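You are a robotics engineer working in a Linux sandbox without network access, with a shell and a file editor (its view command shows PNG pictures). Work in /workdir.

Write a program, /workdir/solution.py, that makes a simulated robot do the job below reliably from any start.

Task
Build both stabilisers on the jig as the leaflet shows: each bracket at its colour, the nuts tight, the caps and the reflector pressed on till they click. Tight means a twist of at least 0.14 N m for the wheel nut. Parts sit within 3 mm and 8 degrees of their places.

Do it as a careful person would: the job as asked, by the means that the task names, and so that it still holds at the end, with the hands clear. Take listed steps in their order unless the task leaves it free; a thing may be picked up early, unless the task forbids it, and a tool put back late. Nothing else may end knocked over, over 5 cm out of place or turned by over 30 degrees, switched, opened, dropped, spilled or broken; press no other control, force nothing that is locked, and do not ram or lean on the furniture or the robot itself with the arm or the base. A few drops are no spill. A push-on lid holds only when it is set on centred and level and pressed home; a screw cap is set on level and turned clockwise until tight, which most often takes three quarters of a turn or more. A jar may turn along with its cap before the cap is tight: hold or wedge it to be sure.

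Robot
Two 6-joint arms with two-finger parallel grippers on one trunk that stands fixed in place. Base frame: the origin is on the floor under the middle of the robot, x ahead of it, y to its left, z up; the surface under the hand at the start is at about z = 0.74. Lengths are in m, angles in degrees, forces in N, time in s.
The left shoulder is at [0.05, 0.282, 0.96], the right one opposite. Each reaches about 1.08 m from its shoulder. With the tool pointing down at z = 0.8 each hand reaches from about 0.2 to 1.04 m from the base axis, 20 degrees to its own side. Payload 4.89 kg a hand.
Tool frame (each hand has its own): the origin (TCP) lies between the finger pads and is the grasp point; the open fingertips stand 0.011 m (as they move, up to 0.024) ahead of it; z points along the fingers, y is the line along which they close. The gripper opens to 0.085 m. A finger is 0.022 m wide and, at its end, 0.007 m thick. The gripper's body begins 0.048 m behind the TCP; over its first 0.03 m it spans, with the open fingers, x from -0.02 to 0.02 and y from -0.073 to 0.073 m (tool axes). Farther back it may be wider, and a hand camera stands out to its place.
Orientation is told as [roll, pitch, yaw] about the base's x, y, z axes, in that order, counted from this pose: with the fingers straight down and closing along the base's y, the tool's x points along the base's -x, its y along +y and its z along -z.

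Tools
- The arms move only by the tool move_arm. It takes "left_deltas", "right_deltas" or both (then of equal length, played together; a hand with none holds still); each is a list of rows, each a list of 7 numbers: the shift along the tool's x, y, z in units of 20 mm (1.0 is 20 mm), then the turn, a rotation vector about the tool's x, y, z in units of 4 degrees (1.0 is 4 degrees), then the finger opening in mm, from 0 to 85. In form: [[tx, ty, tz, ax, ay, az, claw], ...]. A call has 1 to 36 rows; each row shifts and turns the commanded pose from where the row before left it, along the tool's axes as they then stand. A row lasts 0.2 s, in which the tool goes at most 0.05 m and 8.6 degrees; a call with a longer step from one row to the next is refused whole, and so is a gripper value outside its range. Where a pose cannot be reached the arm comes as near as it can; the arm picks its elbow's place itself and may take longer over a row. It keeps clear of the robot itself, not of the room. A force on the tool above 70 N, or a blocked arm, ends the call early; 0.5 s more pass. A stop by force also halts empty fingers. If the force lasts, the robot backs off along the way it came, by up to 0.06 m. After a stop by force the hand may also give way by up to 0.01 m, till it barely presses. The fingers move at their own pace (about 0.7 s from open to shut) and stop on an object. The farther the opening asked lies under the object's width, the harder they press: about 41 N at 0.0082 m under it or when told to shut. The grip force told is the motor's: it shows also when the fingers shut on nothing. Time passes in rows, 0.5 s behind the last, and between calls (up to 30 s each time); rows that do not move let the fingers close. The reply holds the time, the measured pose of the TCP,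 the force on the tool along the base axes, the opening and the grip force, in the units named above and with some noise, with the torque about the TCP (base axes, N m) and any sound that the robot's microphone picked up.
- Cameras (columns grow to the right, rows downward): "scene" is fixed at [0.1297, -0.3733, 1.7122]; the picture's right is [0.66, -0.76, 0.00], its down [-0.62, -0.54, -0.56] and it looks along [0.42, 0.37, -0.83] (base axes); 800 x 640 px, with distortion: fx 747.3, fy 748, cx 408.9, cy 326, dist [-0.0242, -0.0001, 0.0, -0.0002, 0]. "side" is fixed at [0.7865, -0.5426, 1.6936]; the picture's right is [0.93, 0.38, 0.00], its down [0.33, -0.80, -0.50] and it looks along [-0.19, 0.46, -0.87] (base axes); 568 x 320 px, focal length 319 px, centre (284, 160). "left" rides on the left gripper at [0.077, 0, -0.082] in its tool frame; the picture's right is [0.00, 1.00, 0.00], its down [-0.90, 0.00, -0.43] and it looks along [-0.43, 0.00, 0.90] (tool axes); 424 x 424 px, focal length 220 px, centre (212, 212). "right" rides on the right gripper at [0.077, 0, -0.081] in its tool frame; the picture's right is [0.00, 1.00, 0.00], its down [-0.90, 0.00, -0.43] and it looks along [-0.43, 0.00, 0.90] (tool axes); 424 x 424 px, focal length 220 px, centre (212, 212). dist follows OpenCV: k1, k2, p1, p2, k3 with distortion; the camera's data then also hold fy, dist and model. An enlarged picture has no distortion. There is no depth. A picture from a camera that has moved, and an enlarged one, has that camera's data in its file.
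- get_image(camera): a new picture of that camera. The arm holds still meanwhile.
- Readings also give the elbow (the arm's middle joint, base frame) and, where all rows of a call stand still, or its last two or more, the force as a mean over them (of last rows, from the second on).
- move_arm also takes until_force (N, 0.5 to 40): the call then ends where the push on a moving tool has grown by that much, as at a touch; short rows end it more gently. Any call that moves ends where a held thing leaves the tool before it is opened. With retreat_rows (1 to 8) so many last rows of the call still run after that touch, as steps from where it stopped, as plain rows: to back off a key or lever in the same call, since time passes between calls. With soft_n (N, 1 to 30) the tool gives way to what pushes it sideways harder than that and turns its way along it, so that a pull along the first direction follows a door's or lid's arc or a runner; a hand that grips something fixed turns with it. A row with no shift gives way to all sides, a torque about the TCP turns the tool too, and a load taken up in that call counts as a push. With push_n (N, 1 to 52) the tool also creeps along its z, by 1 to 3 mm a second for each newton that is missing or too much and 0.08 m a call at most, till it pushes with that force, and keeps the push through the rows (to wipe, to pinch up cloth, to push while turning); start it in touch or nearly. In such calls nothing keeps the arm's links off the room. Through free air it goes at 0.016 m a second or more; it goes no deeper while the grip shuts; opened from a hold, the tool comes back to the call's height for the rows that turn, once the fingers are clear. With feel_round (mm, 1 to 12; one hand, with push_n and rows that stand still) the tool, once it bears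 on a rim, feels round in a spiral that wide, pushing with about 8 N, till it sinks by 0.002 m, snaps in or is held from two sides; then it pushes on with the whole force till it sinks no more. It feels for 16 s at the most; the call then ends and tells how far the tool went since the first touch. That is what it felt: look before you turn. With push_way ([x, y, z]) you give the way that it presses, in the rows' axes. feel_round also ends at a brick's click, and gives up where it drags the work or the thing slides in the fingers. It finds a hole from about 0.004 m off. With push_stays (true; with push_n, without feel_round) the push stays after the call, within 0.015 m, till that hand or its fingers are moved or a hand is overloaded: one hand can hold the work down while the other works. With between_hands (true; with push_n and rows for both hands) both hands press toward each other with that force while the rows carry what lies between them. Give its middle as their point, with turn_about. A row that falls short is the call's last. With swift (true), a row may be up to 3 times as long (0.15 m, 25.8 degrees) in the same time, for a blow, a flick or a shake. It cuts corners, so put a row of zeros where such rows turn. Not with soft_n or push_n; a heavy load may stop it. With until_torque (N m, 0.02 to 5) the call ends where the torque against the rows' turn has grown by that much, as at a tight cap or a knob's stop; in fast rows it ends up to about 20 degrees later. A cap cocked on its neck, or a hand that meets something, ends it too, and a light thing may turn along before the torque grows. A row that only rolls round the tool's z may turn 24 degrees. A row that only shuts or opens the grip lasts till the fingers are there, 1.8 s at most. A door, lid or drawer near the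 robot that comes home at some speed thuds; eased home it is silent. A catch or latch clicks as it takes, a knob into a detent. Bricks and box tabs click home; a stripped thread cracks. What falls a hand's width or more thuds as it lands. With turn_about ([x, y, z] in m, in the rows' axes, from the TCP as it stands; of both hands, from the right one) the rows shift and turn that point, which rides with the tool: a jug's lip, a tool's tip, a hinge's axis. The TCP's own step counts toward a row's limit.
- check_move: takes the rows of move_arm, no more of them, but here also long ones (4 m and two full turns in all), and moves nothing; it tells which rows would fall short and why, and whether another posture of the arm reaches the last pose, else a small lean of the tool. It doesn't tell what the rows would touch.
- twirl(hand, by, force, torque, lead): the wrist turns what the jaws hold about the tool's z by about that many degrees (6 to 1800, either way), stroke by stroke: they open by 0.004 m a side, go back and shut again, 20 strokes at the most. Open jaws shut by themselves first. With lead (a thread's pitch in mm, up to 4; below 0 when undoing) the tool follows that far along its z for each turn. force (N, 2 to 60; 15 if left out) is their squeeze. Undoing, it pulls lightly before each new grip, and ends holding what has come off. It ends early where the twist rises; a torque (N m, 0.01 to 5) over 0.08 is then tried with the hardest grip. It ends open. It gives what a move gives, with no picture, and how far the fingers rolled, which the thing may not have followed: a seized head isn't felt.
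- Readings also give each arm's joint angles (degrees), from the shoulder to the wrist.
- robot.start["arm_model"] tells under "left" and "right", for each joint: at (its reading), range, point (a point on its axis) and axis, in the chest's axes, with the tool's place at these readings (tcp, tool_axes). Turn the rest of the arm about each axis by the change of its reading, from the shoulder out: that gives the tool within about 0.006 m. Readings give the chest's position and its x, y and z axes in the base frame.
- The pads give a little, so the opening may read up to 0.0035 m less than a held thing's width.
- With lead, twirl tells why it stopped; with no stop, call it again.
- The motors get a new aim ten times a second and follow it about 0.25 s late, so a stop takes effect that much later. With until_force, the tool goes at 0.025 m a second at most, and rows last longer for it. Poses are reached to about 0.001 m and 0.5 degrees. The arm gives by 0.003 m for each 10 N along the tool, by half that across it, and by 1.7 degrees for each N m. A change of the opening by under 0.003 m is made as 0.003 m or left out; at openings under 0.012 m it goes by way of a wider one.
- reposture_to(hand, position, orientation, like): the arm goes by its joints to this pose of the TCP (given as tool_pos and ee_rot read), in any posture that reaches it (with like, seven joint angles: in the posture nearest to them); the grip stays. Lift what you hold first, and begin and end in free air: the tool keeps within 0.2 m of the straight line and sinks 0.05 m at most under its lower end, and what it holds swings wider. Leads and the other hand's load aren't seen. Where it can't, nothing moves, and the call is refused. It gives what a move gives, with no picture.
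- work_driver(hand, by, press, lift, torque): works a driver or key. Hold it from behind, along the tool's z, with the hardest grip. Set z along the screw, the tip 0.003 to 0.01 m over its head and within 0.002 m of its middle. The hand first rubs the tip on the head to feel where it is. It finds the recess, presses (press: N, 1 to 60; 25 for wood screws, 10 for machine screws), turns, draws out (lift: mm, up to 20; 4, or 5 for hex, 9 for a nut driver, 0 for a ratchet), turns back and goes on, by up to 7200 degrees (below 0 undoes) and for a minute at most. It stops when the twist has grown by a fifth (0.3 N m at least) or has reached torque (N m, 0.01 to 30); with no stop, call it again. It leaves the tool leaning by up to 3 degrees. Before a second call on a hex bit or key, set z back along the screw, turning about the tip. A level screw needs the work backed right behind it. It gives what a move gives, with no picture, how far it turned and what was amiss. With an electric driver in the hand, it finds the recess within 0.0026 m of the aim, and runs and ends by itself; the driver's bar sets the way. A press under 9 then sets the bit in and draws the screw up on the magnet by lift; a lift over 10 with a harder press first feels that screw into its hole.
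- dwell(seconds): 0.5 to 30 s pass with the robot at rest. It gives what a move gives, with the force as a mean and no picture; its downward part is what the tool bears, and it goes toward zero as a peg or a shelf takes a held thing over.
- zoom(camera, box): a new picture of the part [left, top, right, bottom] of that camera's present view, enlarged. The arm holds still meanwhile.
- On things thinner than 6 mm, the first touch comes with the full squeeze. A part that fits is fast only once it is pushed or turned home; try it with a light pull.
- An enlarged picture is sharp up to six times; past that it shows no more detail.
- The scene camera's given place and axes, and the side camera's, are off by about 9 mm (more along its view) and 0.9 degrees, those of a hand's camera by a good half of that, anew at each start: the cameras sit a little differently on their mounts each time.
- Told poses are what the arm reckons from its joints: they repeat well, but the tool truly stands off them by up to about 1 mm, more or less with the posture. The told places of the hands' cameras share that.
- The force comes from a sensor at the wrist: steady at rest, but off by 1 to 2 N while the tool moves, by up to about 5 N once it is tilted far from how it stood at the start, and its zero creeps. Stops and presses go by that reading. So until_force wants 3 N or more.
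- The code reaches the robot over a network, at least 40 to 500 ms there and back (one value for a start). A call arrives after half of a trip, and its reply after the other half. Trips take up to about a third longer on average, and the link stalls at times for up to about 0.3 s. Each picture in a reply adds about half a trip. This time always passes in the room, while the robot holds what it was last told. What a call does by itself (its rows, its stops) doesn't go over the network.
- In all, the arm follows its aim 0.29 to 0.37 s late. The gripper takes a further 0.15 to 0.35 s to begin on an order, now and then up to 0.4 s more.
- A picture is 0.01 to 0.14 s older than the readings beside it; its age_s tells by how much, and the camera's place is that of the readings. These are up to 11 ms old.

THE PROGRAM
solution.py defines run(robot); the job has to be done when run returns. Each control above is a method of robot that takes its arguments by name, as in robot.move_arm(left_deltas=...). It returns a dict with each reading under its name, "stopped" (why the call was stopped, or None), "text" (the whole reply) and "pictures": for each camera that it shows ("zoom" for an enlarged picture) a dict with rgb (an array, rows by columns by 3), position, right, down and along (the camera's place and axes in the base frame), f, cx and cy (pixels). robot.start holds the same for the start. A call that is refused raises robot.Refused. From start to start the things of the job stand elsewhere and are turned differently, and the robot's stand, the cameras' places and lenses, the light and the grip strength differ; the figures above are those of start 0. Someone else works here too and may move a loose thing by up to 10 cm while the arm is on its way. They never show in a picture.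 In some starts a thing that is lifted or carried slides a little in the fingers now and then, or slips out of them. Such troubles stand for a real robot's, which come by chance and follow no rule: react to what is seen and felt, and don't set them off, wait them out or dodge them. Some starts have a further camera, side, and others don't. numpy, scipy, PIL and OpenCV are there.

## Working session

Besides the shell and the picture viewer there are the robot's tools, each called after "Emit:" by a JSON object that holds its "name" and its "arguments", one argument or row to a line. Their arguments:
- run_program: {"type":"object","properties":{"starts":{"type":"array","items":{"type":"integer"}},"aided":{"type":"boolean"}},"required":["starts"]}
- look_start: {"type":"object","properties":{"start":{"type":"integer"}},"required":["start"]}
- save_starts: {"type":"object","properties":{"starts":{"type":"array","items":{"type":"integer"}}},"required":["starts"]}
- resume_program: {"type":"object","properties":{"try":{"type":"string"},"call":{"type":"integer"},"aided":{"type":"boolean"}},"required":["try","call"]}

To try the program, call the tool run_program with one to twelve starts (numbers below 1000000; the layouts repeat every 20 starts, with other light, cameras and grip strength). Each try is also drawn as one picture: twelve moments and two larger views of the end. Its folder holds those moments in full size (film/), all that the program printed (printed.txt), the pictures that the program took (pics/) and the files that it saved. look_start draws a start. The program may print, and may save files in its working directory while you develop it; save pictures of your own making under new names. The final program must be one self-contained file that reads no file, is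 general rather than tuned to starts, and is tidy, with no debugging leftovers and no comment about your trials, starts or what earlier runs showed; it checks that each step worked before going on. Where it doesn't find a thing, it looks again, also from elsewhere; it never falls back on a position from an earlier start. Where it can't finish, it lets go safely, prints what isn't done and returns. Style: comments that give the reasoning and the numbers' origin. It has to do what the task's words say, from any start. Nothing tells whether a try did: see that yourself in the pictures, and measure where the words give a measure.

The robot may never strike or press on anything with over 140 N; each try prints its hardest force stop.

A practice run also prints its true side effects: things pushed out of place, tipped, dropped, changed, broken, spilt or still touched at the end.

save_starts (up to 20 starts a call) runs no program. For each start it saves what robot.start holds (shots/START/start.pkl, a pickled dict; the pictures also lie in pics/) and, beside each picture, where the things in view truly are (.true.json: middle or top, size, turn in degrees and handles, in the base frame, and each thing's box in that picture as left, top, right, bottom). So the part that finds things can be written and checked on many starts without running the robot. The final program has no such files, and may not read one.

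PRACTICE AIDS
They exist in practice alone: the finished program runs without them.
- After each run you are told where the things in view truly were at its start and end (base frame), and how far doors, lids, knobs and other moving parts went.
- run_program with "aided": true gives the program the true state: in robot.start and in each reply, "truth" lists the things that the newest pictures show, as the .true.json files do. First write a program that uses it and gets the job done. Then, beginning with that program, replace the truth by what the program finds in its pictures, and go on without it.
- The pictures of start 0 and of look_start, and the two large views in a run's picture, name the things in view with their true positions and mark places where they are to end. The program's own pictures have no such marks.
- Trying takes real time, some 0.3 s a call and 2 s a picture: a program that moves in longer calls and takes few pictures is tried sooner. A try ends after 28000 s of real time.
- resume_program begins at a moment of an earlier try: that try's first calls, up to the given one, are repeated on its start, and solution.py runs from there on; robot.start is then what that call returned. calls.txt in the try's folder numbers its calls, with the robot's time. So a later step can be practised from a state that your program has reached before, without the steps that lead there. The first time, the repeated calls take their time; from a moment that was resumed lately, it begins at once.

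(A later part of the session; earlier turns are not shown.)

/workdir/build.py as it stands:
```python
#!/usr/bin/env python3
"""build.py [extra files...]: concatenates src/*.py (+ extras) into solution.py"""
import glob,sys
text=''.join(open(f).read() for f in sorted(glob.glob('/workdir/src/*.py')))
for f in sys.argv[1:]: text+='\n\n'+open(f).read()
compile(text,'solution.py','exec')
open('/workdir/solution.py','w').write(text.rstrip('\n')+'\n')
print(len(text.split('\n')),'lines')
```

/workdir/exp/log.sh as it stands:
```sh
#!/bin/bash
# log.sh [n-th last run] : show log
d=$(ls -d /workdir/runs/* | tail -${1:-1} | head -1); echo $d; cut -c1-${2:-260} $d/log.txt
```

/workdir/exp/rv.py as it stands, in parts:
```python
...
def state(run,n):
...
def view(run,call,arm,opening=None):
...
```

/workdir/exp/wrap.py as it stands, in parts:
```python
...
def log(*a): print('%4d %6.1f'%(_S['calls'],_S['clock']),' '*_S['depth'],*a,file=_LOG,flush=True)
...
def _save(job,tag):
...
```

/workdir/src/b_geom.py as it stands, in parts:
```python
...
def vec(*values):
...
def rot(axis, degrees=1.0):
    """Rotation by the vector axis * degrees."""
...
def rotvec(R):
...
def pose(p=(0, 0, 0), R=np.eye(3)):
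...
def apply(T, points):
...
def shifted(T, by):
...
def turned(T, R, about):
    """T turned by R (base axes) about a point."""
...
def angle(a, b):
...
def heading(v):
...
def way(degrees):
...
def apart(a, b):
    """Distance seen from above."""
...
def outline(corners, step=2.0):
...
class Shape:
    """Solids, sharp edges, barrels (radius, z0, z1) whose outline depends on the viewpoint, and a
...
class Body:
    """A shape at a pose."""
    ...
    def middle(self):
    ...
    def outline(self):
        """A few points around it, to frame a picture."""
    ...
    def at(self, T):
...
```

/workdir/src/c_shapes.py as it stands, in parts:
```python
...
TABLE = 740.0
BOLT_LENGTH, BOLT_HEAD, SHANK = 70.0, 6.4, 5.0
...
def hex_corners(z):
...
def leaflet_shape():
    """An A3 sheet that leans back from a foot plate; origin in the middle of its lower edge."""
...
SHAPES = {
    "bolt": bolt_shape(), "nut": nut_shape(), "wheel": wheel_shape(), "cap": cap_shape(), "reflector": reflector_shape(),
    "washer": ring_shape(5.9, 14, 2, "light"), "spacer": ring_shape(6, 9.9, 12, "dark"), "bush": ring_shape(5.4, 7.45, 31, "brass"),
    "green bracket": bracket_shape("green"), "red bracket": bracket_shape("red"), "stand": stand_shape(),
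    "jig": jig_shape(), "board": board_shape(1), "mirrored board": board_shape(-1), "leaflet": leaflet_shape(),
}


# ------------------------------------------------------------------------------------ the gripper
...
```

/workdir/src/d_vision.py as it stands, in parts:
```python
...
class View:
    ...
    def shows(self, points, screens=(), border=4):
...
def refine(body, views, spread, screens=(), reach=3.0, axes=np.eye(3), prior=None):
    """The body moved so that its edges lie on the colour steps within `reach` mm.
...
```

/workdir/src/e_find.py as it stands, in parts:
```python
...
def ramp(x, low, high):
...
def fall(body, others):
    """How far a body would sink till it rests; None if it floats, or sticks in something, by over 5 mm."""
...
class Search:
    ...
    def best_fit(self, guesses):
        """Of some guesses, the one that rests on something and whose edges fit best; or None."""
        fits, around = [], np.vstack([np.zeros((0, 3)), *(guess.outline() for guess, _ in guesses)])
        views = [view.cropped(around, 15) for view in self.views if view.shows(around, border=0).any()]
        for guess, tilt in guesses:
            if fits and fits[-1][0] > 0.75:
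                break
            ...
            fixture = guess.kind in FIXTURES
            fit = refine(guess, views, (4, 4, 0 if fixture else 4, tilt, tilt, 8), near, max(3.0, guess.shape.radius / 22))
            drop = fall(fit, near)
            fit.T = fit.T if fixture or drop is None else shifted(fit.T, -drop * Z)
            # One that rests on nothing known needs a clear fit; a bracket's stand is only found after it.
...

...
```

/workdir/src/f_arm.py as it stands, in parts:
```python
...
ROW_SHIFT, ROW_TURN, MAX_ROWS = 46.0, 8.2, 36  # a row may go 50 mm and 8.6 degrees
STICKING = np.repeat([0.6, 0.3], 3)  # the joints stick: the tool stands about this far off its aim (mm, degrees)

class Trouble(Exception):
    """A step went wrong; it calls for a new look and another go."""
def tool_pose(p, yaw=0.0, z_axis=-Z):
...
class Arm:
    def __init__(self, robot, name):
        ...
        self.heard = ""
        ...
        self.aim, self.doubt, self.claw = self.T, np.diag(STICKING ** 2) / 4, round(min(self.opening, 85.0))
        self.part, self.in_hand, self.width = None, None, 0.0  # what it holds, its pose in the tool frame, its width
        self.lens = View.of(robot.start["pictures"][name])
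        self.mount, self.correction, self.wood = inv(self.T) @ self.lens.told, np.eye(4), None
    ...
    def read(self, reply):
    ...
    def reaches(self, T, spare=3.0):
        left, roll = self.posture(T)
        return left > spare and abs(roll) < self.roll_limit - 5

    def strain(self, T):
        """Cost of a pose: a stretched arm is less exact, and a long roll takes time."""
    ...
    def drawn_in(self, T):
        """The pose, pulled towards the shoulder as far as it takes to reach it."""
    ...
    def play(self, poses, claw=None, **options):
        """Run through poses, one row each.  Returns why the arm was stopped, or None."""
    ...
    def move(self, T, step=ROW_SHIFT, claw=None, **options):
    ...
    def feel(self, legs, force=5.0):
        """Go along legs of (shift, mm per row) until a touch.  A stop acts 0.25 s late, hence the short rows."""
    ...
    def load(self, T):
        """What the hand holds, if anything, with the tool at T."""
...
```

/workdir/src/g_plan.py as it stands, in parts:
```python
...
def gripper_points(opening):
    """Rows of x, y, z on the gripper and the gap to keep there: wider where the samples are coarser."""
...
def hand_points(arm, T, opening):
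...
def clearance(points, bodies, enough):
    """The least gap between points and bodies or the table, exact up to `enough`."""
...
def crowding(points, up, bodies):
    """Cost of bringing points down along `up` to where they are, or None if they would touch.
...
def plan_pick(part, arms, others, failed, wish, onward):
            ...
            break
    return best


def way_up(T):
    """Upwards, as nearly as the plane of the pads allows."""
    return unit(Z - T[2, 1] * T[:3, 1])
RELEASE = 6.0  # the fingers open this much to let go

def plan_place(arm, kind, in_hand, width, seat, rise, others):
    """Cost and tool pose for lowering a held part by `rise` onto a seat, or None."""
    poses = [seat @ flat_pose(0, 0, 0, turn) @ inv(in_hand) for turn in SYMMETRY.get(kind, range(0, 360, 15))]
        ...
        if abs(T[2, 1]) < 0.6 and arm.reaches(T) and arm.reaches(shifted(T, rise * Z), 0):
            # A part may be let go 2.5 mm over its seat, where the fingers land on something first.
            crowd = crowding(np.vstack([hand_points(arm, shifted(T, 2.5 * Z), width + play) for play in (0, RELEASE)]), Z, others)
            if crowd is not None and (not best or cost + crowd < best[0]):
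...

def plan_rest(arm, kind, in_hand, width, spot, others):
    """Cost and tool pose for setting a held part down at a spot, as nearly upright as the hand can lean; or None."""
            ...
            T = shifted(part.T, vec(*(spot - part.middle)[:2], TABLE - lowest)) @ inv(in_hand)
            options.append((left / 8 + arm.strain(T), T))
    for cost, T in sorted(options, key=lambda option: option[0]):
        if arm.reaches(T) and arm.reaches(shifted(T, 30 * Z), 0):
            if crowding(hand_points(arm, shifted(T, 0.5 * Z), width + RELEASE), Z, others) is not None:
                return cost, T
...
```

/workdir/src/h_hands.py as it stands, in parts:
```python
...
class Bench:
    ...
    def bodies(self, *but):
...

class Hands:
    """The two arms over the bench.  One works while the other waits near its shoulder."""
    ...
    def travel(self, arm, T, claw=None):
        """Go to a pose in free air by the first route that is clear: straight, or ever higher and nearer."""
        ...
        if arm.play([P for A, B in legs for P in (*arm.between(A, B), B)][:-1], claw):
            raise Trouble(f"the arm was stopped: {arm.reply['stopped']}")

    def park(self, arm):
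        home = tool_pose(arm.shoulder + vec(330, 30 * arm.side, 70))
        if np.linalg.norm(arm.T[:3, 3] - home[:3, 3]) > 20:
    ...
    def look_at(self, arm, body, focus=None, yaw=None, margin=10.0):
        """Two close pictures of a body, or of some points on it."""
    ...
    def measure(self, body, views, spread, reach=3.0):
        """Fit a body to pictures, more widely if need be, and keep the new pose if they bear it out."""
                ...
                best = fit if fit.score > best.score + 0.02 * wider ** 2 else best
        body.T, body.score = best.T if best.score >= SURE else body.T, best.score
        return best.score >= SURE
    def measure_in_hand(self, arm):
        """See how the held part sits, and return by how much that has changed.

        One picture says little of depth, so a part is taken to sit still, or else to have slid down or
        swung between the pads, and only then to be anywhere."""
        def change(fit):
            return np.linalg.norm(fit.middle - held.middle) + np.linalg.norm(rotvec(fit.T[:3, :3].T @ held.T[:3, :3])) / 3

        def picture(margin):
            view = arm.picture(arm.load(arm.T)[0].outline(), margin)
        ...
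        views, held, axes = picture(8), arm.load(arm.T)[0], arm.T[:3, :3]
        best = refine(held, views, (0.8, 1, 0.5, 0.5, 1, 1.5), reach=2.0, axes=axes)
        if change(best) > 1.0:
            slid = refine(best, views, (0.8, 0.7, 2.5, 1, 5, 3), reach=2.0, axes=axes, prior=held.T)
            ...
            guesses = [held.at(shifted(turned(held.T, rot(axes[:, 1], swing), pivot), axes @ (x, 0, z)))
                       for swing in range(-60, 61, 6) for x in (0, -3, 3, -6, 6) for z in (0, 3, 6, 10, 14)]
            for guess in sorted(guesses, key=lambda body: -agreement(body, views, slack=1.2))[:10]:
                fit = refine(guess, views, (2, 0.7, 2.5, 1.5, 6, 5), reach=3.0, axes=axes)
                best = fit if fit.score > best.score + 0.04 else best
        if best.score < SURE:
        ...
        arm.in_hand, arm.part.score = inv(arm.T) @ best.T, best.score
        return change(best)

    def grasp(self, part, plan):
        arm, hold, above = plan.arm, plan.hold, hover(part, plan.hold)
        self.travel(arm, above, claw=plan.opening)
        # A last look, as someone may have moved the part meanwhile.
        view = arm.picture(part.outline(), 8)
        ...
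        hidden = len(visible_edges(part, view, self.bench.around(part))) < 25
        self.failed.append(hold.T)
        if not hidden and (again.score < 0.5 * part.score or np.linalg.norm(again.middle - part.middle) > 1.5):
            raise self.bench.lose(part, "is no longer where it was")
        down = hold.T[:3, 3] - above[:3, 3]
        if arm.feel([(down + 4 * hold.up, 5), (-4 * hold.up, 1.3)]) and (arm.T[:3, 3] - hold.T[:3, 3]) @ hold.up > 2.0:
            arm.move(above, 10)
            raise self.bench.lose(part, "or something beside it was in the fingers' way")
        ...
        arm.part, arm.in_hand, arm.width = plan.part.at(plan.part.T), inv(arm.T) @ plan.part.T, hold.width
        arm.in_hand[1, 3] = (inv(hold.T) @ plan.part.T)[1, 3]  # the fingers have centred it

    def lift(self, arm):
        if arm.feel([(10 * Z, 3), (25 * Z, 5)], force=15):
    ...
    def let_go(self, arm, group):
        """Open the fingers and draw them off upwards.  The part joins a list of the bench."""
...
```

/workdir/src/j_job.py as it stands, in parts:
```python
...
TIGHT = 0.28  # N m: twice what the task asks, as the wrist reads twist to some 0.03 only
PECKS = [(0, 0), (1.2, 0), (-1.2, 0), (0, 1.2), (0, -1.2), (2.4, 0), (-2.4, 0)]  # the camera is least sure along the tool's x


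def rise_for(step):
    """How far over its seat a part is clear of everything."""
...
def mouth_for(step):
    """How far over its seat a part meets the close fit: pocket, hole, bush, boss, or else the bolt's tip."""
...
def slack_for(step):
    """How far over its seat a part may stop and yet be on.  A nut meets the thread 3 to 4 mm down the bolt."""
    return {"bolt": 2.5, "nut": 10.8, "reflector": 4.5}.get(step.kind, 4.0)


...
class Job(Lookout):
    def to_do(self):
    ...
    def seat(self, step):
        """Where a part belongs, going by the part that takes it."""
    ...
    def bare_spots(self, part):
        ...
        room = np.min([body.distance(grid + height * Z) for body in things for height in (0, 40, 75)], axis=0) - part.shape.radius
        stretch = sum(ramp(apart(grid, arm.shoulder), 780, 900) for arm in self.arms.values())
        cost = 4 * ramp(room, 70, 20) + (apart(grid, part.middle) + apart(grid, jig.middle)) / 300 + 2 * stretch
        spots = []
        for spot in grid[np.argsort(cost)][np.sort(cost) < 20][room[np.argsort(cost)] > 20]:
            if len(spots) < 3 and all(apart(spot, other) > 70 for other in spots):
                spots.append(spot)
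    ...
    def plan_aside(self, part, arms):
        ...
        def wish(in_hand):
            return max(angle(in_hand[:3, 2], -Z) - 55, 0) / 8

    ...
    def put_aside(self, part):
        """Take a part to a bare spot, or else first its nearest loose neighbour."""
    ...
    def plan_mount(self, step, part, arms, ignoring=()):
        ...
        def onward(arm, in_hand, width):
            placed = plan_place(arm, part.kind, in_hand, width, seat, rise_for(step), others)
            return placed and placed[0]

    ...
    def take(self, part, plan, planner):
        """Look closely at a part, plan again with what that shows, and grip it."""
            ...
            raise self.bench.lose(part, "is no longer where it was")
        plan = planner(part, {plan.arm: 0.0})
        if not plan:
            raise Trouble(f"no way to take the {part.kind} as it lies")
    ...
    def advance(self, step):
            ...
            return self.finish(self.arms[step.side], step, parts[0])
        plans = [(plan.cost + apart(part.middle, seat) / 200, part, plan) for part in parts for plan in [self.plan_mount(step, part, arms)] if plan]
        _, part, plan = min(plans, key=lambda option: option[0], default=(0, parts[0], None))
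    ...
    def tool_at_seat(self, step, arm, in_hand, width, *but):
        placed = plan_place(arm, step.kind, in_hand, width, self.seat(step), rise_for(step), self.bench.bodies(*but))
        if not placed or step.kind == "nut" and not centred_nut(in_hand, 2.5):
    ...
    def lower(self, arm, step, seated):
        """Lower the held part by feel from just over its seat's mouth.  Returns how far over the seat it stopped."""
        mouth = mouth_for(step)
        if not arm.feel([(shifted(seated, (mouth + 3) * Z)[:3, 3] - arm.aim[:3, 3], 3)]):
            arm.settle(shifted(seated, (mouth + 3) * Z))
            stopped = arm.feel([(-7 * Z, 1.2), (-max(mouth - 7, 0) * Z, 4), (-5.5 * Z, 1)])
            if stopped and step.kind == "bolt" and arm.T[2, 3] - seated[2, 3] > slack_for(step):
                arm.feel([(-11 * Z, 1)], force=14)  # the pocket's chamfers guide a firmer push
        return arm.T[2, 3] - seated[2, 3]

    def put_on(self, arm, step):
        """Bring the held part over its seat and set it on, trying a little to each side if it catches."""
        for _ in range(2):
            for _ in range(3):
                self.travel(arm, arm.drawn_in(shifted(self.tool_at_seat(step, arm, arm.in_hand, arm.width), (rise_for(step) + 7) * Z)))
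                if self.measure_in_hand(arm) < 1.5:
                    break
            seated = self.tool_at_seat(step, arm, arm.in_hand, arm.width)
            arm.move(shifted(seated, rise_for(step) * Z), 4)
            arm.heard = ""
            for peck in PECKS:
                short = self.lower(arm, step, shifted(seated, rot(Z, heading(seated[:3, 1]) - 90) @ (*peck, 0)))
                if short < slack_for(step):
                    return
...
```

View /workdir/tmp/v.png

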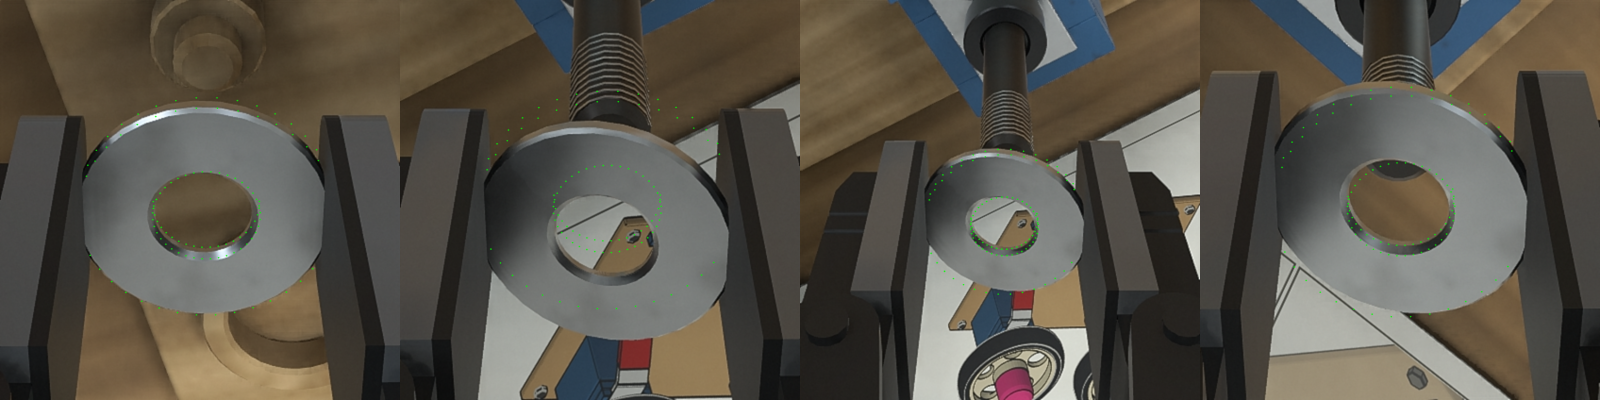

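```bash
cd /workdir
python3 - <<'E'
def edit(p,*pairs):
    s=open('/workdir/src/'+p).read()
    for a,b in zip(pairs[::2],pairs[1::2]):
        assert s.count(a)==1,(p,a,s.count(a)); s=s.replace(a,b)
    open('/workdir/src/'+p,'w').write(s)
open('/workdir/exp/ed.py','w').write('''def edit(p,*pairs):
    s=open('/workdir/src/'+p).read()
    for a,b in zip(pairs[::2],pairs[1::2]):
        assert s.count(a)==1,(p,a,s.count(a)); s=s.replace(a,b)
    open('/workdir/src/'+p,'w').write(s)
''')
edit('c_shapes.py','''"leaflet": leaflet_shape(),
}
''','''"leaflet": leaflet_shape(),
}
SHAPES["bolt head"] = Shape(SHAPES["bolt"].solids, [outline(hex_corners(BOLT_HEAD), 0.4)])
''')
edit('e_find.py','''            drop = fall(fit, near)
''','''            # A few edges at the rim of one picture fit almost anything.
            fit.score *= min(1, sum(view.shows(fit.outline()).mean() for view in self.views) / 1.5) ** 0.5
            drop = fall(fit, near)
''')
edit('g_plan.py','''def plan_place(arm, kind, in_hand, width, seat, rise, others):
    """Cost and tool pose for lowering a held part by `rise` onto a seat, or None."""''',
'''def plan_place(arm, kind, in_hand, width, seat, rise, others, drop):
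    """Cost and tool pose for lowering a held part by `rise` onto a seat, or None.

    Where the fingers land on something first, the part may be let go by `drop` over its seat."""''',
'''            # A part may be let go 2.5 mm over its seat, where the fingers land on something first.
''','','shifted(T, 2.5 * Z), width + play','shifted(T, drop * Z), width + play',
'''    return best



def plan_rest''','''    return best


def plan_rest''',
'''            options.append((left / 8 + arm.strain(T), T))
''','''            drop = max(TABLE + 0.5 - apply(T, gripper_points(round(width))[:, :3])[:, 2].min(), 0)  # the fingers may land first
            if drop < 10:
                options.append((toppling(left) + drop / 3 + arm.strain(T), shifted(T, drop * Z)))
''',
'''def plan_rest(''','''def toppling(lean):
    """Cost of letting a part go at a lean.  The bolt, which falls over most easily, does so from 19 degrees."""
    return lean / 8 + 4 * ramp(lean, 10, 16)


def plan_rest(''',
'crowding(hand_points(arm, shifted(T, 0.5 * Z), width + RELEASE), Z, others)','crowding(hand_points(arm, T, width + RELEASE), Z, others)')
edit('f_arm.py','''        return left > spare and abs(roll) < self.roll_limit - 5
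''','''        return left > spare and abs(roll) < self.roll_limit - 5 and self.side * T[1, 3] > -CROSSING
''','''STICKING =''','''CROSSING = 330.0  # how far a hand may go over to the other arm's side, which waits 280 mm further out
STICKING =''',
'''        self.part, self.in_hand, self.width = None, None, 0.0  # what it holds, its pose in the tool frame, its width
''','''        self.part, self.width = None, 0.0  # what it holds
        self.gripped = self.in_hand = None  # that part's pose in the tool frame, at first and as last seen
''')
edit('h_hands.py','''            raise Trouble(f"the arm was stopped: {arm.reply['stopped']}")
''','''            raise Trouble(f"the arm was stopped: {arm.reply['stopped']}")
        if np.linalg.norm(arm.T[:3, 3] - T[:3, 3]) > 20:
            raise Trouble("the arm fell short of its goal")
''',
'home = tool_pose(arm.shoulder + vec(330, 30 * arm.side, 70))','home = tool_pose(arm.shoulder + vec(300, 330 * arm.side, 90))',
'''        body.T, body.score = best.T if''','''        if body.kind == "bolt":  # the pocket allows 4 degrees, and a fit of the whole bolt is led by its shank
            head = refine(Body("bolt head", best.T), views, (1, 1, 0.5, 0, 0, 10), screens, 1.5, best.T[:3, :3])
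            best.T = pose(best.T[:3, 3], head.T[:3, :3])
        body.T, body.score = best.T if''',
'''        """See how the held part sits, and return by how much that has changed.

        One picture says little of depth, so a part is taken to sit still, or else to have slid down or
        swung between the pads, and only then to be anywhere."""
        def change(fit):
            return np.linalg.norm(fit.middle - held.middle) + np.linalg.norm(rotvec(fit.T[:3, :3].T @ held.T[:3, :3])) / 3

''','''        """See how the held part sits, and return by how much that has changed.

        One picture says little of depth, so a part is taken to sit still, or else to have slid or swung
        a little between the pads, and only then to be anywhere."""
''',
'(0.8, 1, 0.5, 0.5, 1, 1.5), reach=2.0, axes=axes)\n        if change(best) > 1.0:','(0.8, 1, 0.5, 0.5, 1, 0.5), reach=2.0, axes=axes)\n        if change(held, best) > 1.0:',
'''                fit = refine(guess, views, (2, 0.7, 2.5, 1.5, 6, 5), reach=3.0, axes=axes)
''','''                fit = refine(guess, views, (2, 0.7, 2.5, 8 if held.kind == "washer" else 1.5, 6, 5), reach=3.0, axes=axes)
''',
'for z in (0, 3, 6, 10, 14)]','for z in (0, -3, 3, 6, 10)]',
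'        return change(best)\n','        return change(held, best)\n',
'''class Hands:''','''def change(a, b):
    """How far two poses of a body differ: mm, with three degrees counting as one."""
    return np.linalg.norm(a.middle - b.middle) + np.linalg.norm(rotvec(a.T[:3, :3].T @ b.T[:3, :3])) / 3


class Hands:''',
'''        self.travel(arm, above, claw=plan.opening)
''','''        self.failed.append(hold.T)
        self.travel(arm, above, claw=plan.opening)
''','''        self.failed.append(hold.T)
        if not hidden and (again.score < 0.5 * part.score or np.linalg.norm(again.middle - part.middle) > 1.5):''',
'''        if not hidden and (again.score < 0.5 * part.score or np.linalg.norm(again.middle - part.middle) > 3):''',
'''        down = hold.T[:3, 3] - above[:3, 3]
        if arm.feel([(down + 4 * hold.up, 5), (-4 * hold.up, 1.3)]) and (arm.T[:3, 3] - hold.T[:3, 3]) @ hold.up > 2.0:
''','''        # A washer that lies flat offers so little rim that the fingertips have to slide on what it lies on.
        flat = part.kind == "washer" and clearance(hand_points(arm, shifted(hold.T, -2 * Z), hold.width), self.bench.bodies(part), 0) < 0
        legs = [(hold.T[:3, 3] - above[:3, 3] + 4 * hold.up, 5), (-(8 if flat else 4) * hold.up, 1.3)]
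        if arm.feel(legs) and (arm.T[:3, 3] - hold.T[:3, 3]) @ hold.up > 2.5:
''',
'''  # the fingers have centred it
''','''  # the fingers have centred it
        arm.gripped = arm.in_hand
''')
edit('j_job.py',
'''PECKS = [(0, 0), (1.2, 0), (-1.2, 0), (0, 1.2), (0, -1.2), (2.4, 0), (-2.4, 0)]  # the camera is least sure along the tool's x
''','''# Where to try a part that catches: along the tool's x, where the camera is least sure, and y, and a turn for the bolt's head.
PECKS = [(0, 0, 0), (1.2, 0, 0), (-1.2, 0, 0), (0, 0, 6), (0, 0, -6), (0, 1.2, 0), (0, -1.2, 0), (2.4, 0, 0), (-2.4, 0, 0)]
''',
'''        spots = []
        for spot in grid[np.argsort(cost)][np.sort(cost) < 20][room[np.argsort(cost)] > 20]:
''','''        spots = []
        for spot in grid[room > 20][np.argsort(cost[room > 20])]:
''',
'stretch = sum(ramp(apart(grid, arm.shoulder), 780, 900) for arm in self.arms.values())','stretch = sum(ramp(apart(grid, arm.shoulder), 780, 900) for arm in self.arms.values()) + ramp(abs(grid[:, 1]), 230, CROSSING)',
'return max(angle(in_hand[:3, 2], -Z) - 55, 0) / 8','return toppling(max(angle(in_hand[:3, 2], -Z) - 55, 0))',
'seat, rise_for(step), others)\n            return placed','seat, rise_for(step), others, drop=1.5)\n            return placed',
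'rise_for(step), self.bench.bodies(*but))','rise_for(step), self.bench.bodies(*but), drop=3.7)',
'''        plan = planner(part, {plan.arm: 0.0})
''','''        part.T = shifted(part.T, max(TABLE - apply(part.T, part.shape.skin)[:, 2].min(), 0) * Z)  # it can't lie in the table
        plan = planner(part, {plan.arm: 0.0})
''',
'''plans = [(plan.cost + apart(part.middle, seat) / 200, part, plan) for''','''plans = [(plan.cost - step.side * part.middle[1] / 200, part, plan) for''',
'''            stopped = arm.feel([(-7 * Z, 1.2), (-max(mouth - 7, 0) * Z, 4), (-5.5 * Z, 1)])
            if stopped and step.kind == "bolt" and arm.T[2, 3] - seated[2, 3] > slack_for(step):
                arm.feel([(-11 * Z, 1)], force=14)  # the pocket's chamfers guide a firmer push
''','''            arm.feel([(-7 * Z, 1.2), (-max(mouth - 7, 0) * Z, 4), (-5.5 * Z, 1)])
''',
'''        for _ in range(2):
            for _ in range(3):
                self.travel(arm, arm.drawn_in(shifted(self.tool_at_seat(step, arm, arm.in_hand, arm.width), (rise_for(step) + 7) * Z)))
                if self.measure_in_hand(arm) < 1.5:
                    break
            seated = self.tool_at_seat(step, arm, arm.in_hand, arm.width)
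''','''        def aim():
            # One picture fixes a large part, but leaves the depth of a small one open once it has slid.
            if arm.part.shape.radius < 50 and change(arm.part.at(arm.gripped), arm.part.at(arm.in_hand)) > 3.5:
                raise Trouble(f"the {step.kind} has slid in the fingers")
            return self.tool_at_seat(step, arm, arm.in_hand, arm.width)

        for _ in range(2):
            for _ in range(3):
                self.travel(arm, arm.drawn_in(shifted(aim(), (rise_for(step) + 7) * Z)))
                if self.measure_in_hand(arm) < 1.5:
                    break
            seated = aim()
''',
'''            for peck in PECKS:
                short = self.lower(arm, step, shifted(seated, rot(Z, heading(seated[:3, 1]) - 90) @ (*peck, 0)))
''','''            for x, y, turn in (peck for peck in PECKS if step.kind == "bolt" or not peck[2]):
                tried = turned(seated, rot(Z, turn), self.seat(step)[:3, 3])
                short = self.lower(arm, step, shifted(tried, rot(Z, heading(seated[:3, 1]) - 90) @ (x, y, 0)))
''',
'''        if not arm.feel([(shifted(seated, (mouth + 3) * Z)[:3, 3] - arm.aim[:3, 3], 3)]):
''','''        if not arm.move(shifted(seated, (mouth + 3) * Z), 3, until_force=5):
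''')
E
cat > tmp/x.py <<'E'
def resumed(job):
    arm=job.arms[-1]; step=job.to_do()[0]; arm.gripped=arm.in_hand
    def rep(t): log(t,'short %.1f'%(arm.T[2,3]-seated[2,3]),'off',(arm.T-seated)[:2,3],'turn',rotvec(arm.T[:3,:3]@seated[:3,:3].T),'F',arm.force,arm.reply['stopped'])
    job.travel(arm, arm.drawn_in(shifted(job.tool_at_seat(step, arm, arm.in_hand, arm.width), (rise_for(step) + 7) * Z)))
    job.measure_in_hand(arm); seated=job.tool_at_seat(step, arm, arm.in_hand, arm.width)
    arm.move(shifted(seated, rise_for(step) * Z), 4)
    job.lower(arm,step,seated); rep('first')
    for i in range(2):
        if arm.T[2,3]-seated[2,3]>3: arm.feel([(-12*Z,2)],force=8); rep('again')
    if arm.T[2,3]-seated[2,3]>3:
        pivot=apply(job.seat(step),31*Z)
        arm.play([turned(arm.aim,rot(way(a),2),pivot) for a in range(0,720,45)]+[arm.aim],push_n=10,push_way=[*map(float,-arm.aim[2,:3])]); rep('rock')
    job.measure_in_hand(arm)
    raise SystemExit
E
echo '["/workdir/runs/020_start8",563]' > tmp/resume.json; python3 build.py exp/wrap.py tmp/x.py
```

```text
2124 lines
```

Emit:
{"name": "resume_program", "arguments": {
  "try": "020_start8",
  "call": 563
}}

```text
start 8: the program ran to its end; ended at 951 s after 9 calls; force stops 0; side effects: sb wheel2 is still touched; picture: runs/021_start8/film.png
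truly, at the start (base frame, m): wheel bolt middle [0.621, 0.0, 0.785], turned -94.0 degrees; green-banded bracket middle [0.779, 0.198, 0.77], turned -159.0 degrees; thick spacer middle [0.782, -0.069, 0.754], turned -140.0 degrees; wheel washer middle [0.627, 0.1, 0.759], turned -94.0 degrees; brass bush middle [0.691, 0.103, 0.755], turned 124.0 degrees; stabiliser wheel middle [0.928, 0.339, 0.755], turned -60.0 degrees; wheel washer middle [0.569, 0.004, 0.759], turned -94.0 degrees; wheel bolt middle [0.73, -0.243, 0.785], turned -91.0 degrees; red-banded bracket middle [0.845, -0.246, 0.756], turned 5.0 degrees; thick spacer middle [0.773, 0.027, 0.754], turned 40.0 degrees; wheel washer middle [0.728, -0.343, 0.759], turned -91.0 degrees; brass bush middle [0.651, -0.482, 0.755], turned -140.0 degrees; stabiliser wheel middle [0.992, -0.426, 0.755], turned -53.0 degrees; wheel washer middle [0.678, -0.242, 0.759], turned -91.0 degrees; wheel nut middle [0.572, 0.053, 0.763], turned -94.0 degrees; hub cap middle [0.585, 0.176, 0.764], turned -63.0 degrees
truly, at the end (base frame, m): wheel bolt middle [0.844, 0.016, 0.824], turned -90.0 degrees; green-banded bracket middle [0.773, 0.016, 0.778], turned -90.0 degrees; thick spacer middle [0.844, 0.016, 0.806], turned -137.0 degrees; wheel washer middle [0.845, 0.016, 0.813], turned -90.0 degrees; brass bush middle [0.844, -0.135, 0.829], turned 147.0 degrees; stabiliser wheel middle [0.845, 0.016, 0.829], turned -87.0 degrees; wheel washer middle [0.569, 0.004, 0.759], turned -94.0 degrees; wheel bolt middle [0.844, -0.135, 0.824], turned -89.0 degrees; red-banded bracket middle [0.774, -0.135, 0.778], turned -90.0 degrees; thick spacer middle [0.844, -0.135, 0.806], turned -5.0 degrees; wheel washer middle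 [0.728, -0.343, 0.759], turned -91.0 degrees; brass bush middle [0.844, 0.016, 0.829], turned -112.0 degrees; stabiliser wheel middle [0.844, -0.136, 0.829], turned -32.0 degrees; wheel washer middle [0.844, -0.135, 0.813], turned -74.0 degrees; wheel nut middle [0.572, 0.053, 0.763], turned -94.0 degrees; hub cap middle [0.585, 0.176, 0.764], turned -63.0 degrees
CRASH
```

```bash
cd /workdir && exp/log.sh 1 250 | head -20; sed -n '/ 565 /,/ 579 /p' runs/020_start8/log.txt | cut -c1-250 | head -12
```

```text
/workdir/runs/021_start8
 565  940.4  in hand [ 3.9  -0.15 47.55] lean [ 0.55 10.23] s0.58 moved 0.14 w 30.8
 570  946.7  settle [0.33 0.5  0.61] -> [-0.07 -0.1  -0.39]
 571  951.1    > move_arm {'until_force': 5.0} | stopped in row the force on the tool changed by  [] [ 839.8 -136.2  862.1] F [0.7, 0.3, 1.3] M [0.0, 0.14, -0.01] 0.0308 -3.9
 571  951.1  lowered: short 1.49 F [0.7 0.3 1.3] at [ 839.8 -136.2  862.1] posture [129.55   3.85]
 571  951.1  first short 1.5 off [-0.13  0.6 ] turn [-0.11 -0.23 -0.12] F [0.7 0.3 1.3] stopped in row 18 (right hand): the force on the tool changed by as much as was asked; the commanded pose now lies on the row's line, as far along as the tool got
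 572  951.1  in hand [ 3.86 -0.14 47.48] lean [ 0.55 10.46] s0.55 moved 0.19 w 30.8
 572  951.1  Traceback (most recent call last):
  File "solution.py", line 2104, in run
    if 'resumed' in globals(): resumed(job)
                               ~~~~~~~^^^^^
  File "solution.py", line 2123, in resumed
    raise SystemExit
SystemExit

 565  940.6  in hand [ 3.9  -0.15 47.55] lean [ 0.55 10.24] s0.57 moved 0.15 w 30.8
 570  946.9  settle [0.43 0.6  0.81] -> [ 0.53 -0.2  -0.29]
 571  949.5    > move_arm {'until_force': 5.0} | stopped in row the force on the tool changed by  [] [ 839.7 -136.9  883.6] F [0.1, -0.1, 1.5] M [0.08, 0.02, 0.01] 0.0308 -3.9
 571  949.5  lowered: short 22.99 F [ 0.1 -0.1  1.5] at [ 839.7 -136.9  883.6] posture [126.17   3.9 ]
 574  952.7  in hand [ 4.03 -0.13 47.54] lean [ 0.51 10.49] s0.56 moved 0.15 w 30.8
 577  957.0  settle [0.25 0.09 0.2 ] -> [ 0.15  0.09 -0.1 ]
 578  959.7    > move_arm {'until_force': 5.0} | stopped in row the force on the tool changed by  [] [ 840.4 -136.4  883.6] F [0.9, 0.5, 1.2] M [-0.01, 0.14, 0.0] 0.0308 -3.9
 578  959.7  lowered: short 23.00 F [0.9 0.5 1.2] at [ 840.4 -136.4  883.6] posture [125.35   3.87]
 579  961.8  !! TROUBLE the wheel won't go on
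```

```bash
cd /workdir && cat > tmp/x.py <<'E'
def resumed(job):
    arm=job.arms[-1]; step=job.to_do()[0]; arm.gripped=arm.in_hand
    def rep(t): log('**',t,'short %.1f'%(arm.T[2,3]-seated[2,3]),'off',(arm.T-seated)[:2,3],'turn',rotvec(arm.T[:3,:3]@seated[:3,:3].T),'F',arm.force,bool(arm.reply['stopped']))
    job.travel(arm, arm.drawn_in(shifted(job.tool_at_seat(step, arm, arm.in_hand, arm.width), (rise_for(step) + 7) * Z)))
    job.measure_in_hand(arm); seated=job.tool_at_seat(step, arm, arm.in_hand, arm.width)
    pivot=apply(job.seat(step),31*Z)
    for off,tilt in (((0,-1,0),(0,0,0)),((0,-1.8,0),(0,0,0)),((1.2,0,0),(0,0,0)),((-1.2,0,0),(0,0,0)),((0,1.5,0),(0,0,0)),((0,0,0),(2,0,0)),((0,0,0),(0,2.5,0)),((0,0,0),(-2,0,0))):
        arm.move(shifted(seated, rise_for(step) * Z), 4)
        job.lower(arm,step,shifted(turned(seated,rot(tilt),pivot),vec(*off))); rep('first %s %s'%(off,tilt))
        for i in range(2):
            if 3<arm.T[2,3]-seated[2,3]<29: arm.feel([(-(arm.T[2,3]-seated[2,3]+2)*Z,3)],force=8); rep('again')
        if 3<arm.T[2,3]-seated[2,3]<29:
            arm.play([turned(arm.aim,rot(way(a),2),pivot) for a in range(0,720,45)]+[arm.aim],push_n=10,push_way=[*map(float,-arm.aim[2,:3])]); rep('rock')
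        arm.feel([((seated[2, 3] + rise_for(step) + 5 - arm.T[2, 3]) * Z, 5)], force=15)
        job.measure_in_hand(arm)
    raise SystemExit
E
python3 build.py exp/wrap.py tmp/x.py
```

```text
2126 lines
```

Emit:
{"name": "resume_program", "arguments": {
  "try": "020_start8",
  "call": 563
}}

```text
start 8: the program ran to its end; ended at 1075 s after 81 calls; force stops 0; side effects: sb wheel2 is still touched; picture: runs/022_start8/film.png
truly, at the start (base frame, m): wheel bolt middle [0.621, 0.0, 0.785], turned -94.0 degrees; green-banded bracket middle [0.779, 0.198, 0.77], turned -159.0 degrees; thick spacer middle [0.782, -0.069, 0.754], turned -140.0 degrees; wheel washer middle [0.627, 0.1, 0.759], turned -94.0 degrees; brass bush middle [0.691, 0.103, 0.755], turned 124.0 degrees; stabiliser wheel middle [0.928, 0.339, 0.755], turned -60.0 degrees; wheel washer middle [0.569, 0.004, 0.759], turned -94.0 degrees; wheel bolt middle [0.73, -0.243, 0.785], turned -91.0 degrees; red-banded bracket middle [0.845, -0.246, 0.756], turned 5.0 degrees; thick spacer middle [0.773, 0.027, 0.754], turned 40.0 degrees; wheel washer middle [0.728, -0.343, 0.759], turned -91.0 degrees; brass bush middle [0.651, -0.482, 0.755], turned -140.0 degrees; stabiliser wheel middle [0.992, -0.426, 0.755], turned -53.0 degrees; wheel washer middle [0.678, -0.242, 0.759], turned -91.0 degrees; wheel nut middle [0.572, 0.053, 0.763], turned -94.0 degrees; hub cap middle [0.585, 0.176, 0.764], turned -63.0 degrees
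truly, at the end (base frame, m): wheel bolt middle [0.844, 0.016, 0.824], turned -90.0 degrees; green-banded bracket middle [0.773, 0.016, 0.778], turned -90.0 degrees; brass bush middle [0.844, -0.135, 0.868], turned 148.0 degrees; stabiliser wheel middle [0.845, 0.016, 0.829], turned -87.0 degrees; wheel washer middle [0.569, 0.004, 0.759], turned -94.0 degrees; wheel bolt middle [0.844, -0.135, 0.824], turned -90.0 degrees; red-banded bracket middle [0.774, -0.135, 0.778], turned -90.0 degrees; thick spacer middle [0.844, -0.135, 0.806], turned -5.0 degrees; wheel washer middle [0.728, -0.343, 0.759], turned -91.0 degrees; brass bush middle [0.844, 0.016, 0.829], turned -112.0 degrees; stabiliser wheel middle [0.844, -0.136, 0.878], turned -31.0 degrees; wheel washer middle [0.844, -0.136, 0.813], turned -75.0 degrees; wheel nut middle [0.572, 0.053, 0.763], turned -94.0 degrees; hub cap middle [0.585, 0.176, 0.764], turned -63.0 degrees; wheel nut middle [0.677, -0.292, 0.763], turned -91.0 degrees; hub cap middle [0.528, -0.312, 0.754], turned 25.0 degrees
CRASH
```

```bash
cd /workdir && exp/log.sh 1 170 | grep "\*\*\|in hand\|TROUBLE"
```

```text
 565  940.4  in hand [ 3.9  -0.15 47.55] lean [ 0.55 10.24] s0.57 moved 0.14 w 30.8
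 571  948.9  ** first (0, -1, 0) (0, 0, 0) short 27.4 off [ 0.18 -0.3 ] turn [-0.11 -0.23 -0.32] F [ 0.1  0.  -0.7] True
 572  950.2  ** again short 26.9 off [-0.02  0.  ] turn [-0.11 -0.23 -0.32] F [ 0.7  0.1 -1.1] True
 573  952.1  ** again short 20.2 off [-0.02  0.1 ] turn [-0.08 -0.32 -0.32] F [ 0.1 -0.2  1.4] True
 574  956.2  ** rock short 19.3 off [-0.12  0.3 ] turn [ 0.25 -0.44  0.13] F [-0.1  0.6  7.1] False
 576  958.6  in hand [ 3.29  0.   47.6 ] lean [0.3  9.08] s0.59 moved 0.72 w 30.8
 582  967.7  ** first (0, -1.8, 0) (0, 0, 0) short 10.1 off [ 0.58 -0.6 ] turn [-0.09  0.09  0.19] F [0.3 1.  1.8] True
 583  969.2  ** again short 10.0 off [ 0.78 -0.4 ] turn [-0.18  0.06  0.18] F [1.1 0.4 1.1] True
 584  970.6  ** again short 10.0 off [ 0.88 -0.6 ] turn [-0.18  0.06  0.18] F [1.5 0.8 0.9] True
 585  974.7  ** rock short 9.8 off [ 0.98 -0.7 ] turn [0.2  0.16 0.05] F [-0.4 -0.6  8. ] False
 587  977.5  in hand [ 3.64  0.14 47.45] lean [0.03 9.67] s0.58 moved 0.45 w 30.4
 593  988.2  ** first (1.2, 0, 0) (0, 0, 0) short 1.2 off [0.28 0.4 ] turn [0.2  0.16 0.05] F [0.8 0.7 0.6] True
 595  991.1  in hand [ 3.65  0.16 47.45] lean [-0.06  9.7 ] s0.57 moved 0.04 w 30.4
 601 1000.6  ** first (-1.2, 0, 0) (0, 0, 0) short 10.0 off [0.28 0.6 ] turn [0.22 0.06 0.05] F [0.3 0.1 1.4] True
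 602 1002.1  ** again short 9.9 off [0.08 0.7 ] turn [ 0.23 -0.35  0.03] F [-0.1  0.3  1.5] True
 603 1003.4  ** again short 9.9 off [-0.02  0.6 ] turn [ 0.2  -0.25  0.13] F [0.4 0.1 1.2] True
 604 1007.6  ** rock short 9.6 off [-0.62  0.6 ] turn [ 0.18 -0.57 -0.09] F [ 0.5 -0.1  7.6] False
 606 1010.3  in hand [ 3.36  0.21 47.42] lean [-0.15  9.13] s0.57 moved 0.34 w 30.4
 612 1020.7  ** first (0, 1.5, 0) (0, 0, 0) short 1.1 off [-0.52  1.5 ] turn [ 0.08 -0.18 -0.09] F [0.7 0.6 1. ] True
 614 1023.7  in hand [ 3.35  0.18 47.4 ] lean [-0.14  9.11] s0.58 moved 0.04 w 30.4
 620 1034.2  ** first (0, 0, 0) (2, 0, 0) short 1.5 off [ 0.38 -0.2 ] turn [ 1.63  0.11 -0.1 ] F [ 1.  -0.1  2. ] True
 622 1037.2  in hand [ 3.35  0.18 47.41] lean [-0.15  9.11] s0.58 moved 0.02 w 30.4
 628 1046.6  ** first (0, 0, 0) (0, 2.5, 0) short 9.9 off [1.38 0.4 ] turn [ 0.14  2.42 -0.08] F [ 0.6 -0.3  1. ] True
 629 1048.0  ** again short 9.9 off [1.38 0.2 ] turn [ 0.14  2.42 -0.08] F [0.1 0.4 1.7] True
 630 1049.4  ** again short 9.9 off [1.38 0.1 ] turn [ 0.38  2.27 -0.04] F [0.7 0.4 1. ] True
 631 1053.5  ** rock short 9.8 off [1.28 0.2 ] turn [ 0.21  2.12 -0.08] F [-0.9 -0.1  7.1] False
 633 1056.3  in hand [ 3.01  0.24 47.39] lean [-0.26  8.44] s0.59 moved 0.40 w 30.4
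 639 1065.0  ** first (0, 0, 0) (-2, 0, 0) short 21.7 off [0.38 0.7 ] turn [-1.95 -0.19 -0.04] F [0.3 0.1 1.3] True
 640 1066.3  ** again short 21.6 off [0.38 0.8 ] turn [-1.83 -0.26 -0.02] F [0.7 0.6 1.7] True
 641 1067.7  ** again short 21.1 off [0.58 0.9 ] turn [-1.95 -0.19 -0.04] F [-0.4  0.3 -0.9] True
 642 1071.8  ** rock short 11.9 off [-0.02  1.4 ] turn [-1.99 -0.41 -0.06] F [ 0.9 -0.3  9.3] False
 644 1074.4  in hand [ 3.64  0.31 47.25] lean [-0.36  9.76] s0.57 moved 0.74 w 30.4
```

```bash
cd /workdir && cat > tmp/x.py <<'E'
def resumed(job):
    arm=job.arms[-1]; step=job.to_do()[0]; arm.gripped=arm.in_hand
    def rep(t): log('**',t,'short %.1f'%(arm.T[2,3]-seated[2,3]),'off',(arm.T-seated)[:2,3],'F',arm.force,bool(arm.reply['stopped']))
    pivot=apply(job.seat(step),31*Z)
    for off,tilt in (((0,-1,0),(0,0,0)),((0,-1.8,0),(0,0,0)),((-1.2,0,0),(0,0,0)),((0,0,0),(0,2.5,0)),((0,0,0),(-2,0,0)),((1.5,1.5,0),(0,0,0))):
        job.travel(arm, arm.drawn_in(shifted(job.tool_at_seat(step, arm, arm.in_hand, arm.width), (rise_for(step) + 7) * Z)))
        job.measure_in_hand(arm); seated=job.tool_at_seat(step, arm, arm.in_hand, arm.width)
        arm.move(shifted(seated, rise_for(step) * Z), 4)
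        job.lower(arm,step,shifted(turned(seated,rot(tilt),pivot),vec(*off))); rep('first %s %s'%(off,tilt))
        part=job.let_go(arm,job.bench.loose); held=part.T; V=job.look_at(arm,part)
        for T in (held,pose(job.seat(step)[:3,3],held[:3,:3])):
            part.T=T
            if job.measure(part,V,(2,2,3,2,2,3)) and part.score>.5: break
        job.take(part,job.plan_mount(step,part,{arm:0}),functools.partial(job.plan_mount,step)); job.lift(arm)
    raise SystemExit
E
python3 build.py exp/wrap.py tmp/x.py
```

```text
2125 lines
```

Emit:
{"name": "resume_program", "arguments": {
  "try": "020_start8",
  "call": 563
}}

```text
start 8: the program ran to its end; ended at 1000 s after 48 calls; force stops 0; side effects: none; picture: runs/023_start8/film.png
truly, at the start (base frame, m): wheel bolt middle [0.621, 0.0, 0.785], turned -94.0 degrees; green-banded bracket middle [0.779, 0.198, 0.77], turned -159.0 degrees; thick spacer middle [0.782, -0.069, 0.754], turned -140.0 degrees; wheel washer middle [0.627, 0.1, 0.759], turned -94.0 degrees; brass bush middle [0.691, 0.103, 0.755], turned 124.0 degrees; stabiliser wheel middle [0.928, 0.339, 0.755], turned -60.0 degrees; wheel washer middle [0.569, 0.004, 0.759], turned -94.0 degrees; wheel bolt middle [0.73, -0.243, 0.785], turned -91.0 degrees; red-banded bracket middle [0.845, -0.246, 0.756], turned 5.0 degrees; thick spacer middle [0.773, 0.027, 0.754], turned 40.0 degrees; wheel washer middle [0.728, -0.343, 0.759], turned -91.0 degrees; brass bush middle [0.651, -0.482, 0.755], turned -140.0 degrees; stabiliser wheel middle [0.992, -0.426, 0.755], turned -53.0 degrees; wheel washer middle [0.678, -0.242, 0.759], turned -91.0 degrees; wheel nut middle [0.572, 0.053, 0.763], turned -94.0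 degrees; hub cap middle [0.585, 0.176, 0.764], turned -63.0 degrees
truly, at the end (base frame, m): wheel bolt middle [0.844, 0.016, 0.824], turned -90.0 degrees; green-banded bracket middle [0.773, 0.016, 0.778], turned -90.0 degrees; brass bush middle [0.845, -0.134, 0.829], turned 146.0 degrees; stabiliser wheel middle [0.845, 0.016, 0.829], turned -87.0 degrees; wheel washer middle [0.569, 0.004, 0.759], turned -94.0 degrees; wheel bolt middle [0.844, -0.135, 0.824], turned -88.0 degrees; red-banded bracket middle [0.774, -0.135, 0.778], turned -90.0 degrees; wheel washer middle [0.728, -0.343, 0.759], turned -91.0 degrees; brass bush middle [0.844, 0.016, 0.829], turned -112.0 degrees; stabiliser wheel middle [0.845, -0.134, 0.829], turned -29.0 degrees; wheel washer middle [0.844, -0.135, 0.813], turned -74.0 degrees; wheel nut middle [0.572, 0.053, 0.763], turned -94.0 degrees; hub cap middle [0.585, 0.176, 0.764], turned -63.0 degrees; wheel nut middle [0.677, -0.292, 0.763], turned -91.0 degrees; hub cap middle [0.528, -0.312, 0.754], turned 25.0 degrees; round reflector middle [0.601, -0.364, 0.749], turned -91.0 degrees
CRASH
```

```bash
cd /workdir && exp/log.sh 1 170 | grep "\*\*\|measure\|TROUBLE\|Error"
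```

```text
 571  948.4  ** first (0, -1, 0) (0, 0, 0) short 32.3 off [-0.03 -1.59] F [0.2 0.1 1.5] True
 577  954.2  measure wheel [ 844.45 -137.06  845.43] ax[-0.12 -0.2 ] s0.18 moved [0. 0. 0.] FAILED
 577  954.2  measure wheel [ 844.37 -134.75  814.77] ax[0.09 0.23] s0.76 moved [0.08 0.6  1.65] 
 582  960.7  measure wheel [ 844.67 -134.68  814.33] ax[-0.1  -0.14] s0.73 moved [ 0.3   0.07 -0.44] 
 596  980.3  ** first (0, -1.8, 0) (0, 0, 0) short 32.4 off [ 0.76 -1.5 ] F [ 0.2 -0.1  0.8] True
 602  986.3  measure wheel [ 845.   -136.78  845.55] ax[0.1  0.09] s0.15 moved [0. 0. 0.] FAILED
 602  986.3  measure wheel [ 844.44 -133.47  814.48] ax[ 0.2  -0.02] s0.76 moved [0.15 1.89 1.36] 
 606  990.9  measure wheel [ 844.52 -133.42  814.33] ax[ 0.22 -0.06] s0.73 moved [ 0.08  0.05 -0.15] 
 611 1000.2  !! TROUBLE the wheel slipped out of the fingers
```

```bash
cd /workdir && python3 - <<'E'
exec(open('exp/ed.py').read())
edit('j_job.py','''    """How far over its seat a part may stop and yet be on.  A nut meets the thread 3 to 4 mm down the bolt."""
    return {"bolt": 2.5, "nut": 10.8, "reflector": 4.5}.get(step.kind, 4.0)
''','''    """How far over its seat a part may stop and yet be let go.

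    A nut meets the thread 3 to 4 mm down the bolt.  A ring that binds half way, as the hand pulls it
    a little to one side, slides home once it is free, whereas pushing on would wedge it."""
    if step.kind in ("spacer", "washer", "bush"):
        return mouth_for(step) - 7
    return {"bolt": 2.5, "nut": 10.8, "reflector": 4.5, "wheel": 29}.get(step.kind, 4.0)
''')
E
grep -n "== move: washer -1" runs/020_start3/log.txt | head; python3 build.py exp/wrap.py
```

```text
200: 723 1040.6  == move: washer -1  [cp 723] cpu 190 real 1249
302: 989 1510.8  == move: washer -1  [cp 989] cpu 227 real 1756
306: 997 1521.6  == move: washer -1  [cp 997] cpu 236 real 1772
309: 997 1521.6  == move: washer -1 lost ['washer']  [cp 997] cpu 286 real 1823
312:1007 1562.1  == move: washer -1  [cp 1007] cpu 287 real 1843
315:1007 1562.1  == move: washer -1 lost ['washer']  [cp 1007] cpu 327 real 1883
318:1017 1603.2  == move: washer -1  [cp 1017] cpu 328 real 1904
321:1017 1603.2  == move: washer -1 lost ['washer']  [cp 1017] cpu 364 real 1941
324:1027 1645.0  == move: washer -1  [cp 1027] cpu 365 real 1964
327:1027 1645.0  == move: washer -1 lost ['washer']  [cp 1027] cpu 401 real 2000
2113 lines
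```

```bash
cd /workdir && cat > exp/shuffle.py <<'E'
# dev only: on chosen starts, first put one part of each kind aside (tests set-down, finding and table picks)
_SH=json.load(open('/workdir/tmp/shuffle.json')).get(os.getcwd().split('start')[-1],[])
_nm=Job.next_move
def _next(s):
    if _SH and s.bench.jig and not s.bench.lost and not any(a.part for a in s.arms.values()):
        k=_SH.pop(0); _save(s,'SHUFFLE '+k); return s.put_aside([b for b in s.bench.loose if b.kind==k][0])
    return _nm(s)
Job.next_move=_next
E
echo '{"4":["washer","nut","reflector","washer"],"6":["cap","red bracket","washer","wheel"],"9":["washer","green bracket","reflector","nut"]}' > tmp/shuffle.json; python3 build.py exp/wrap.py exp/shuffle.py
```

```text
2123 lines
```

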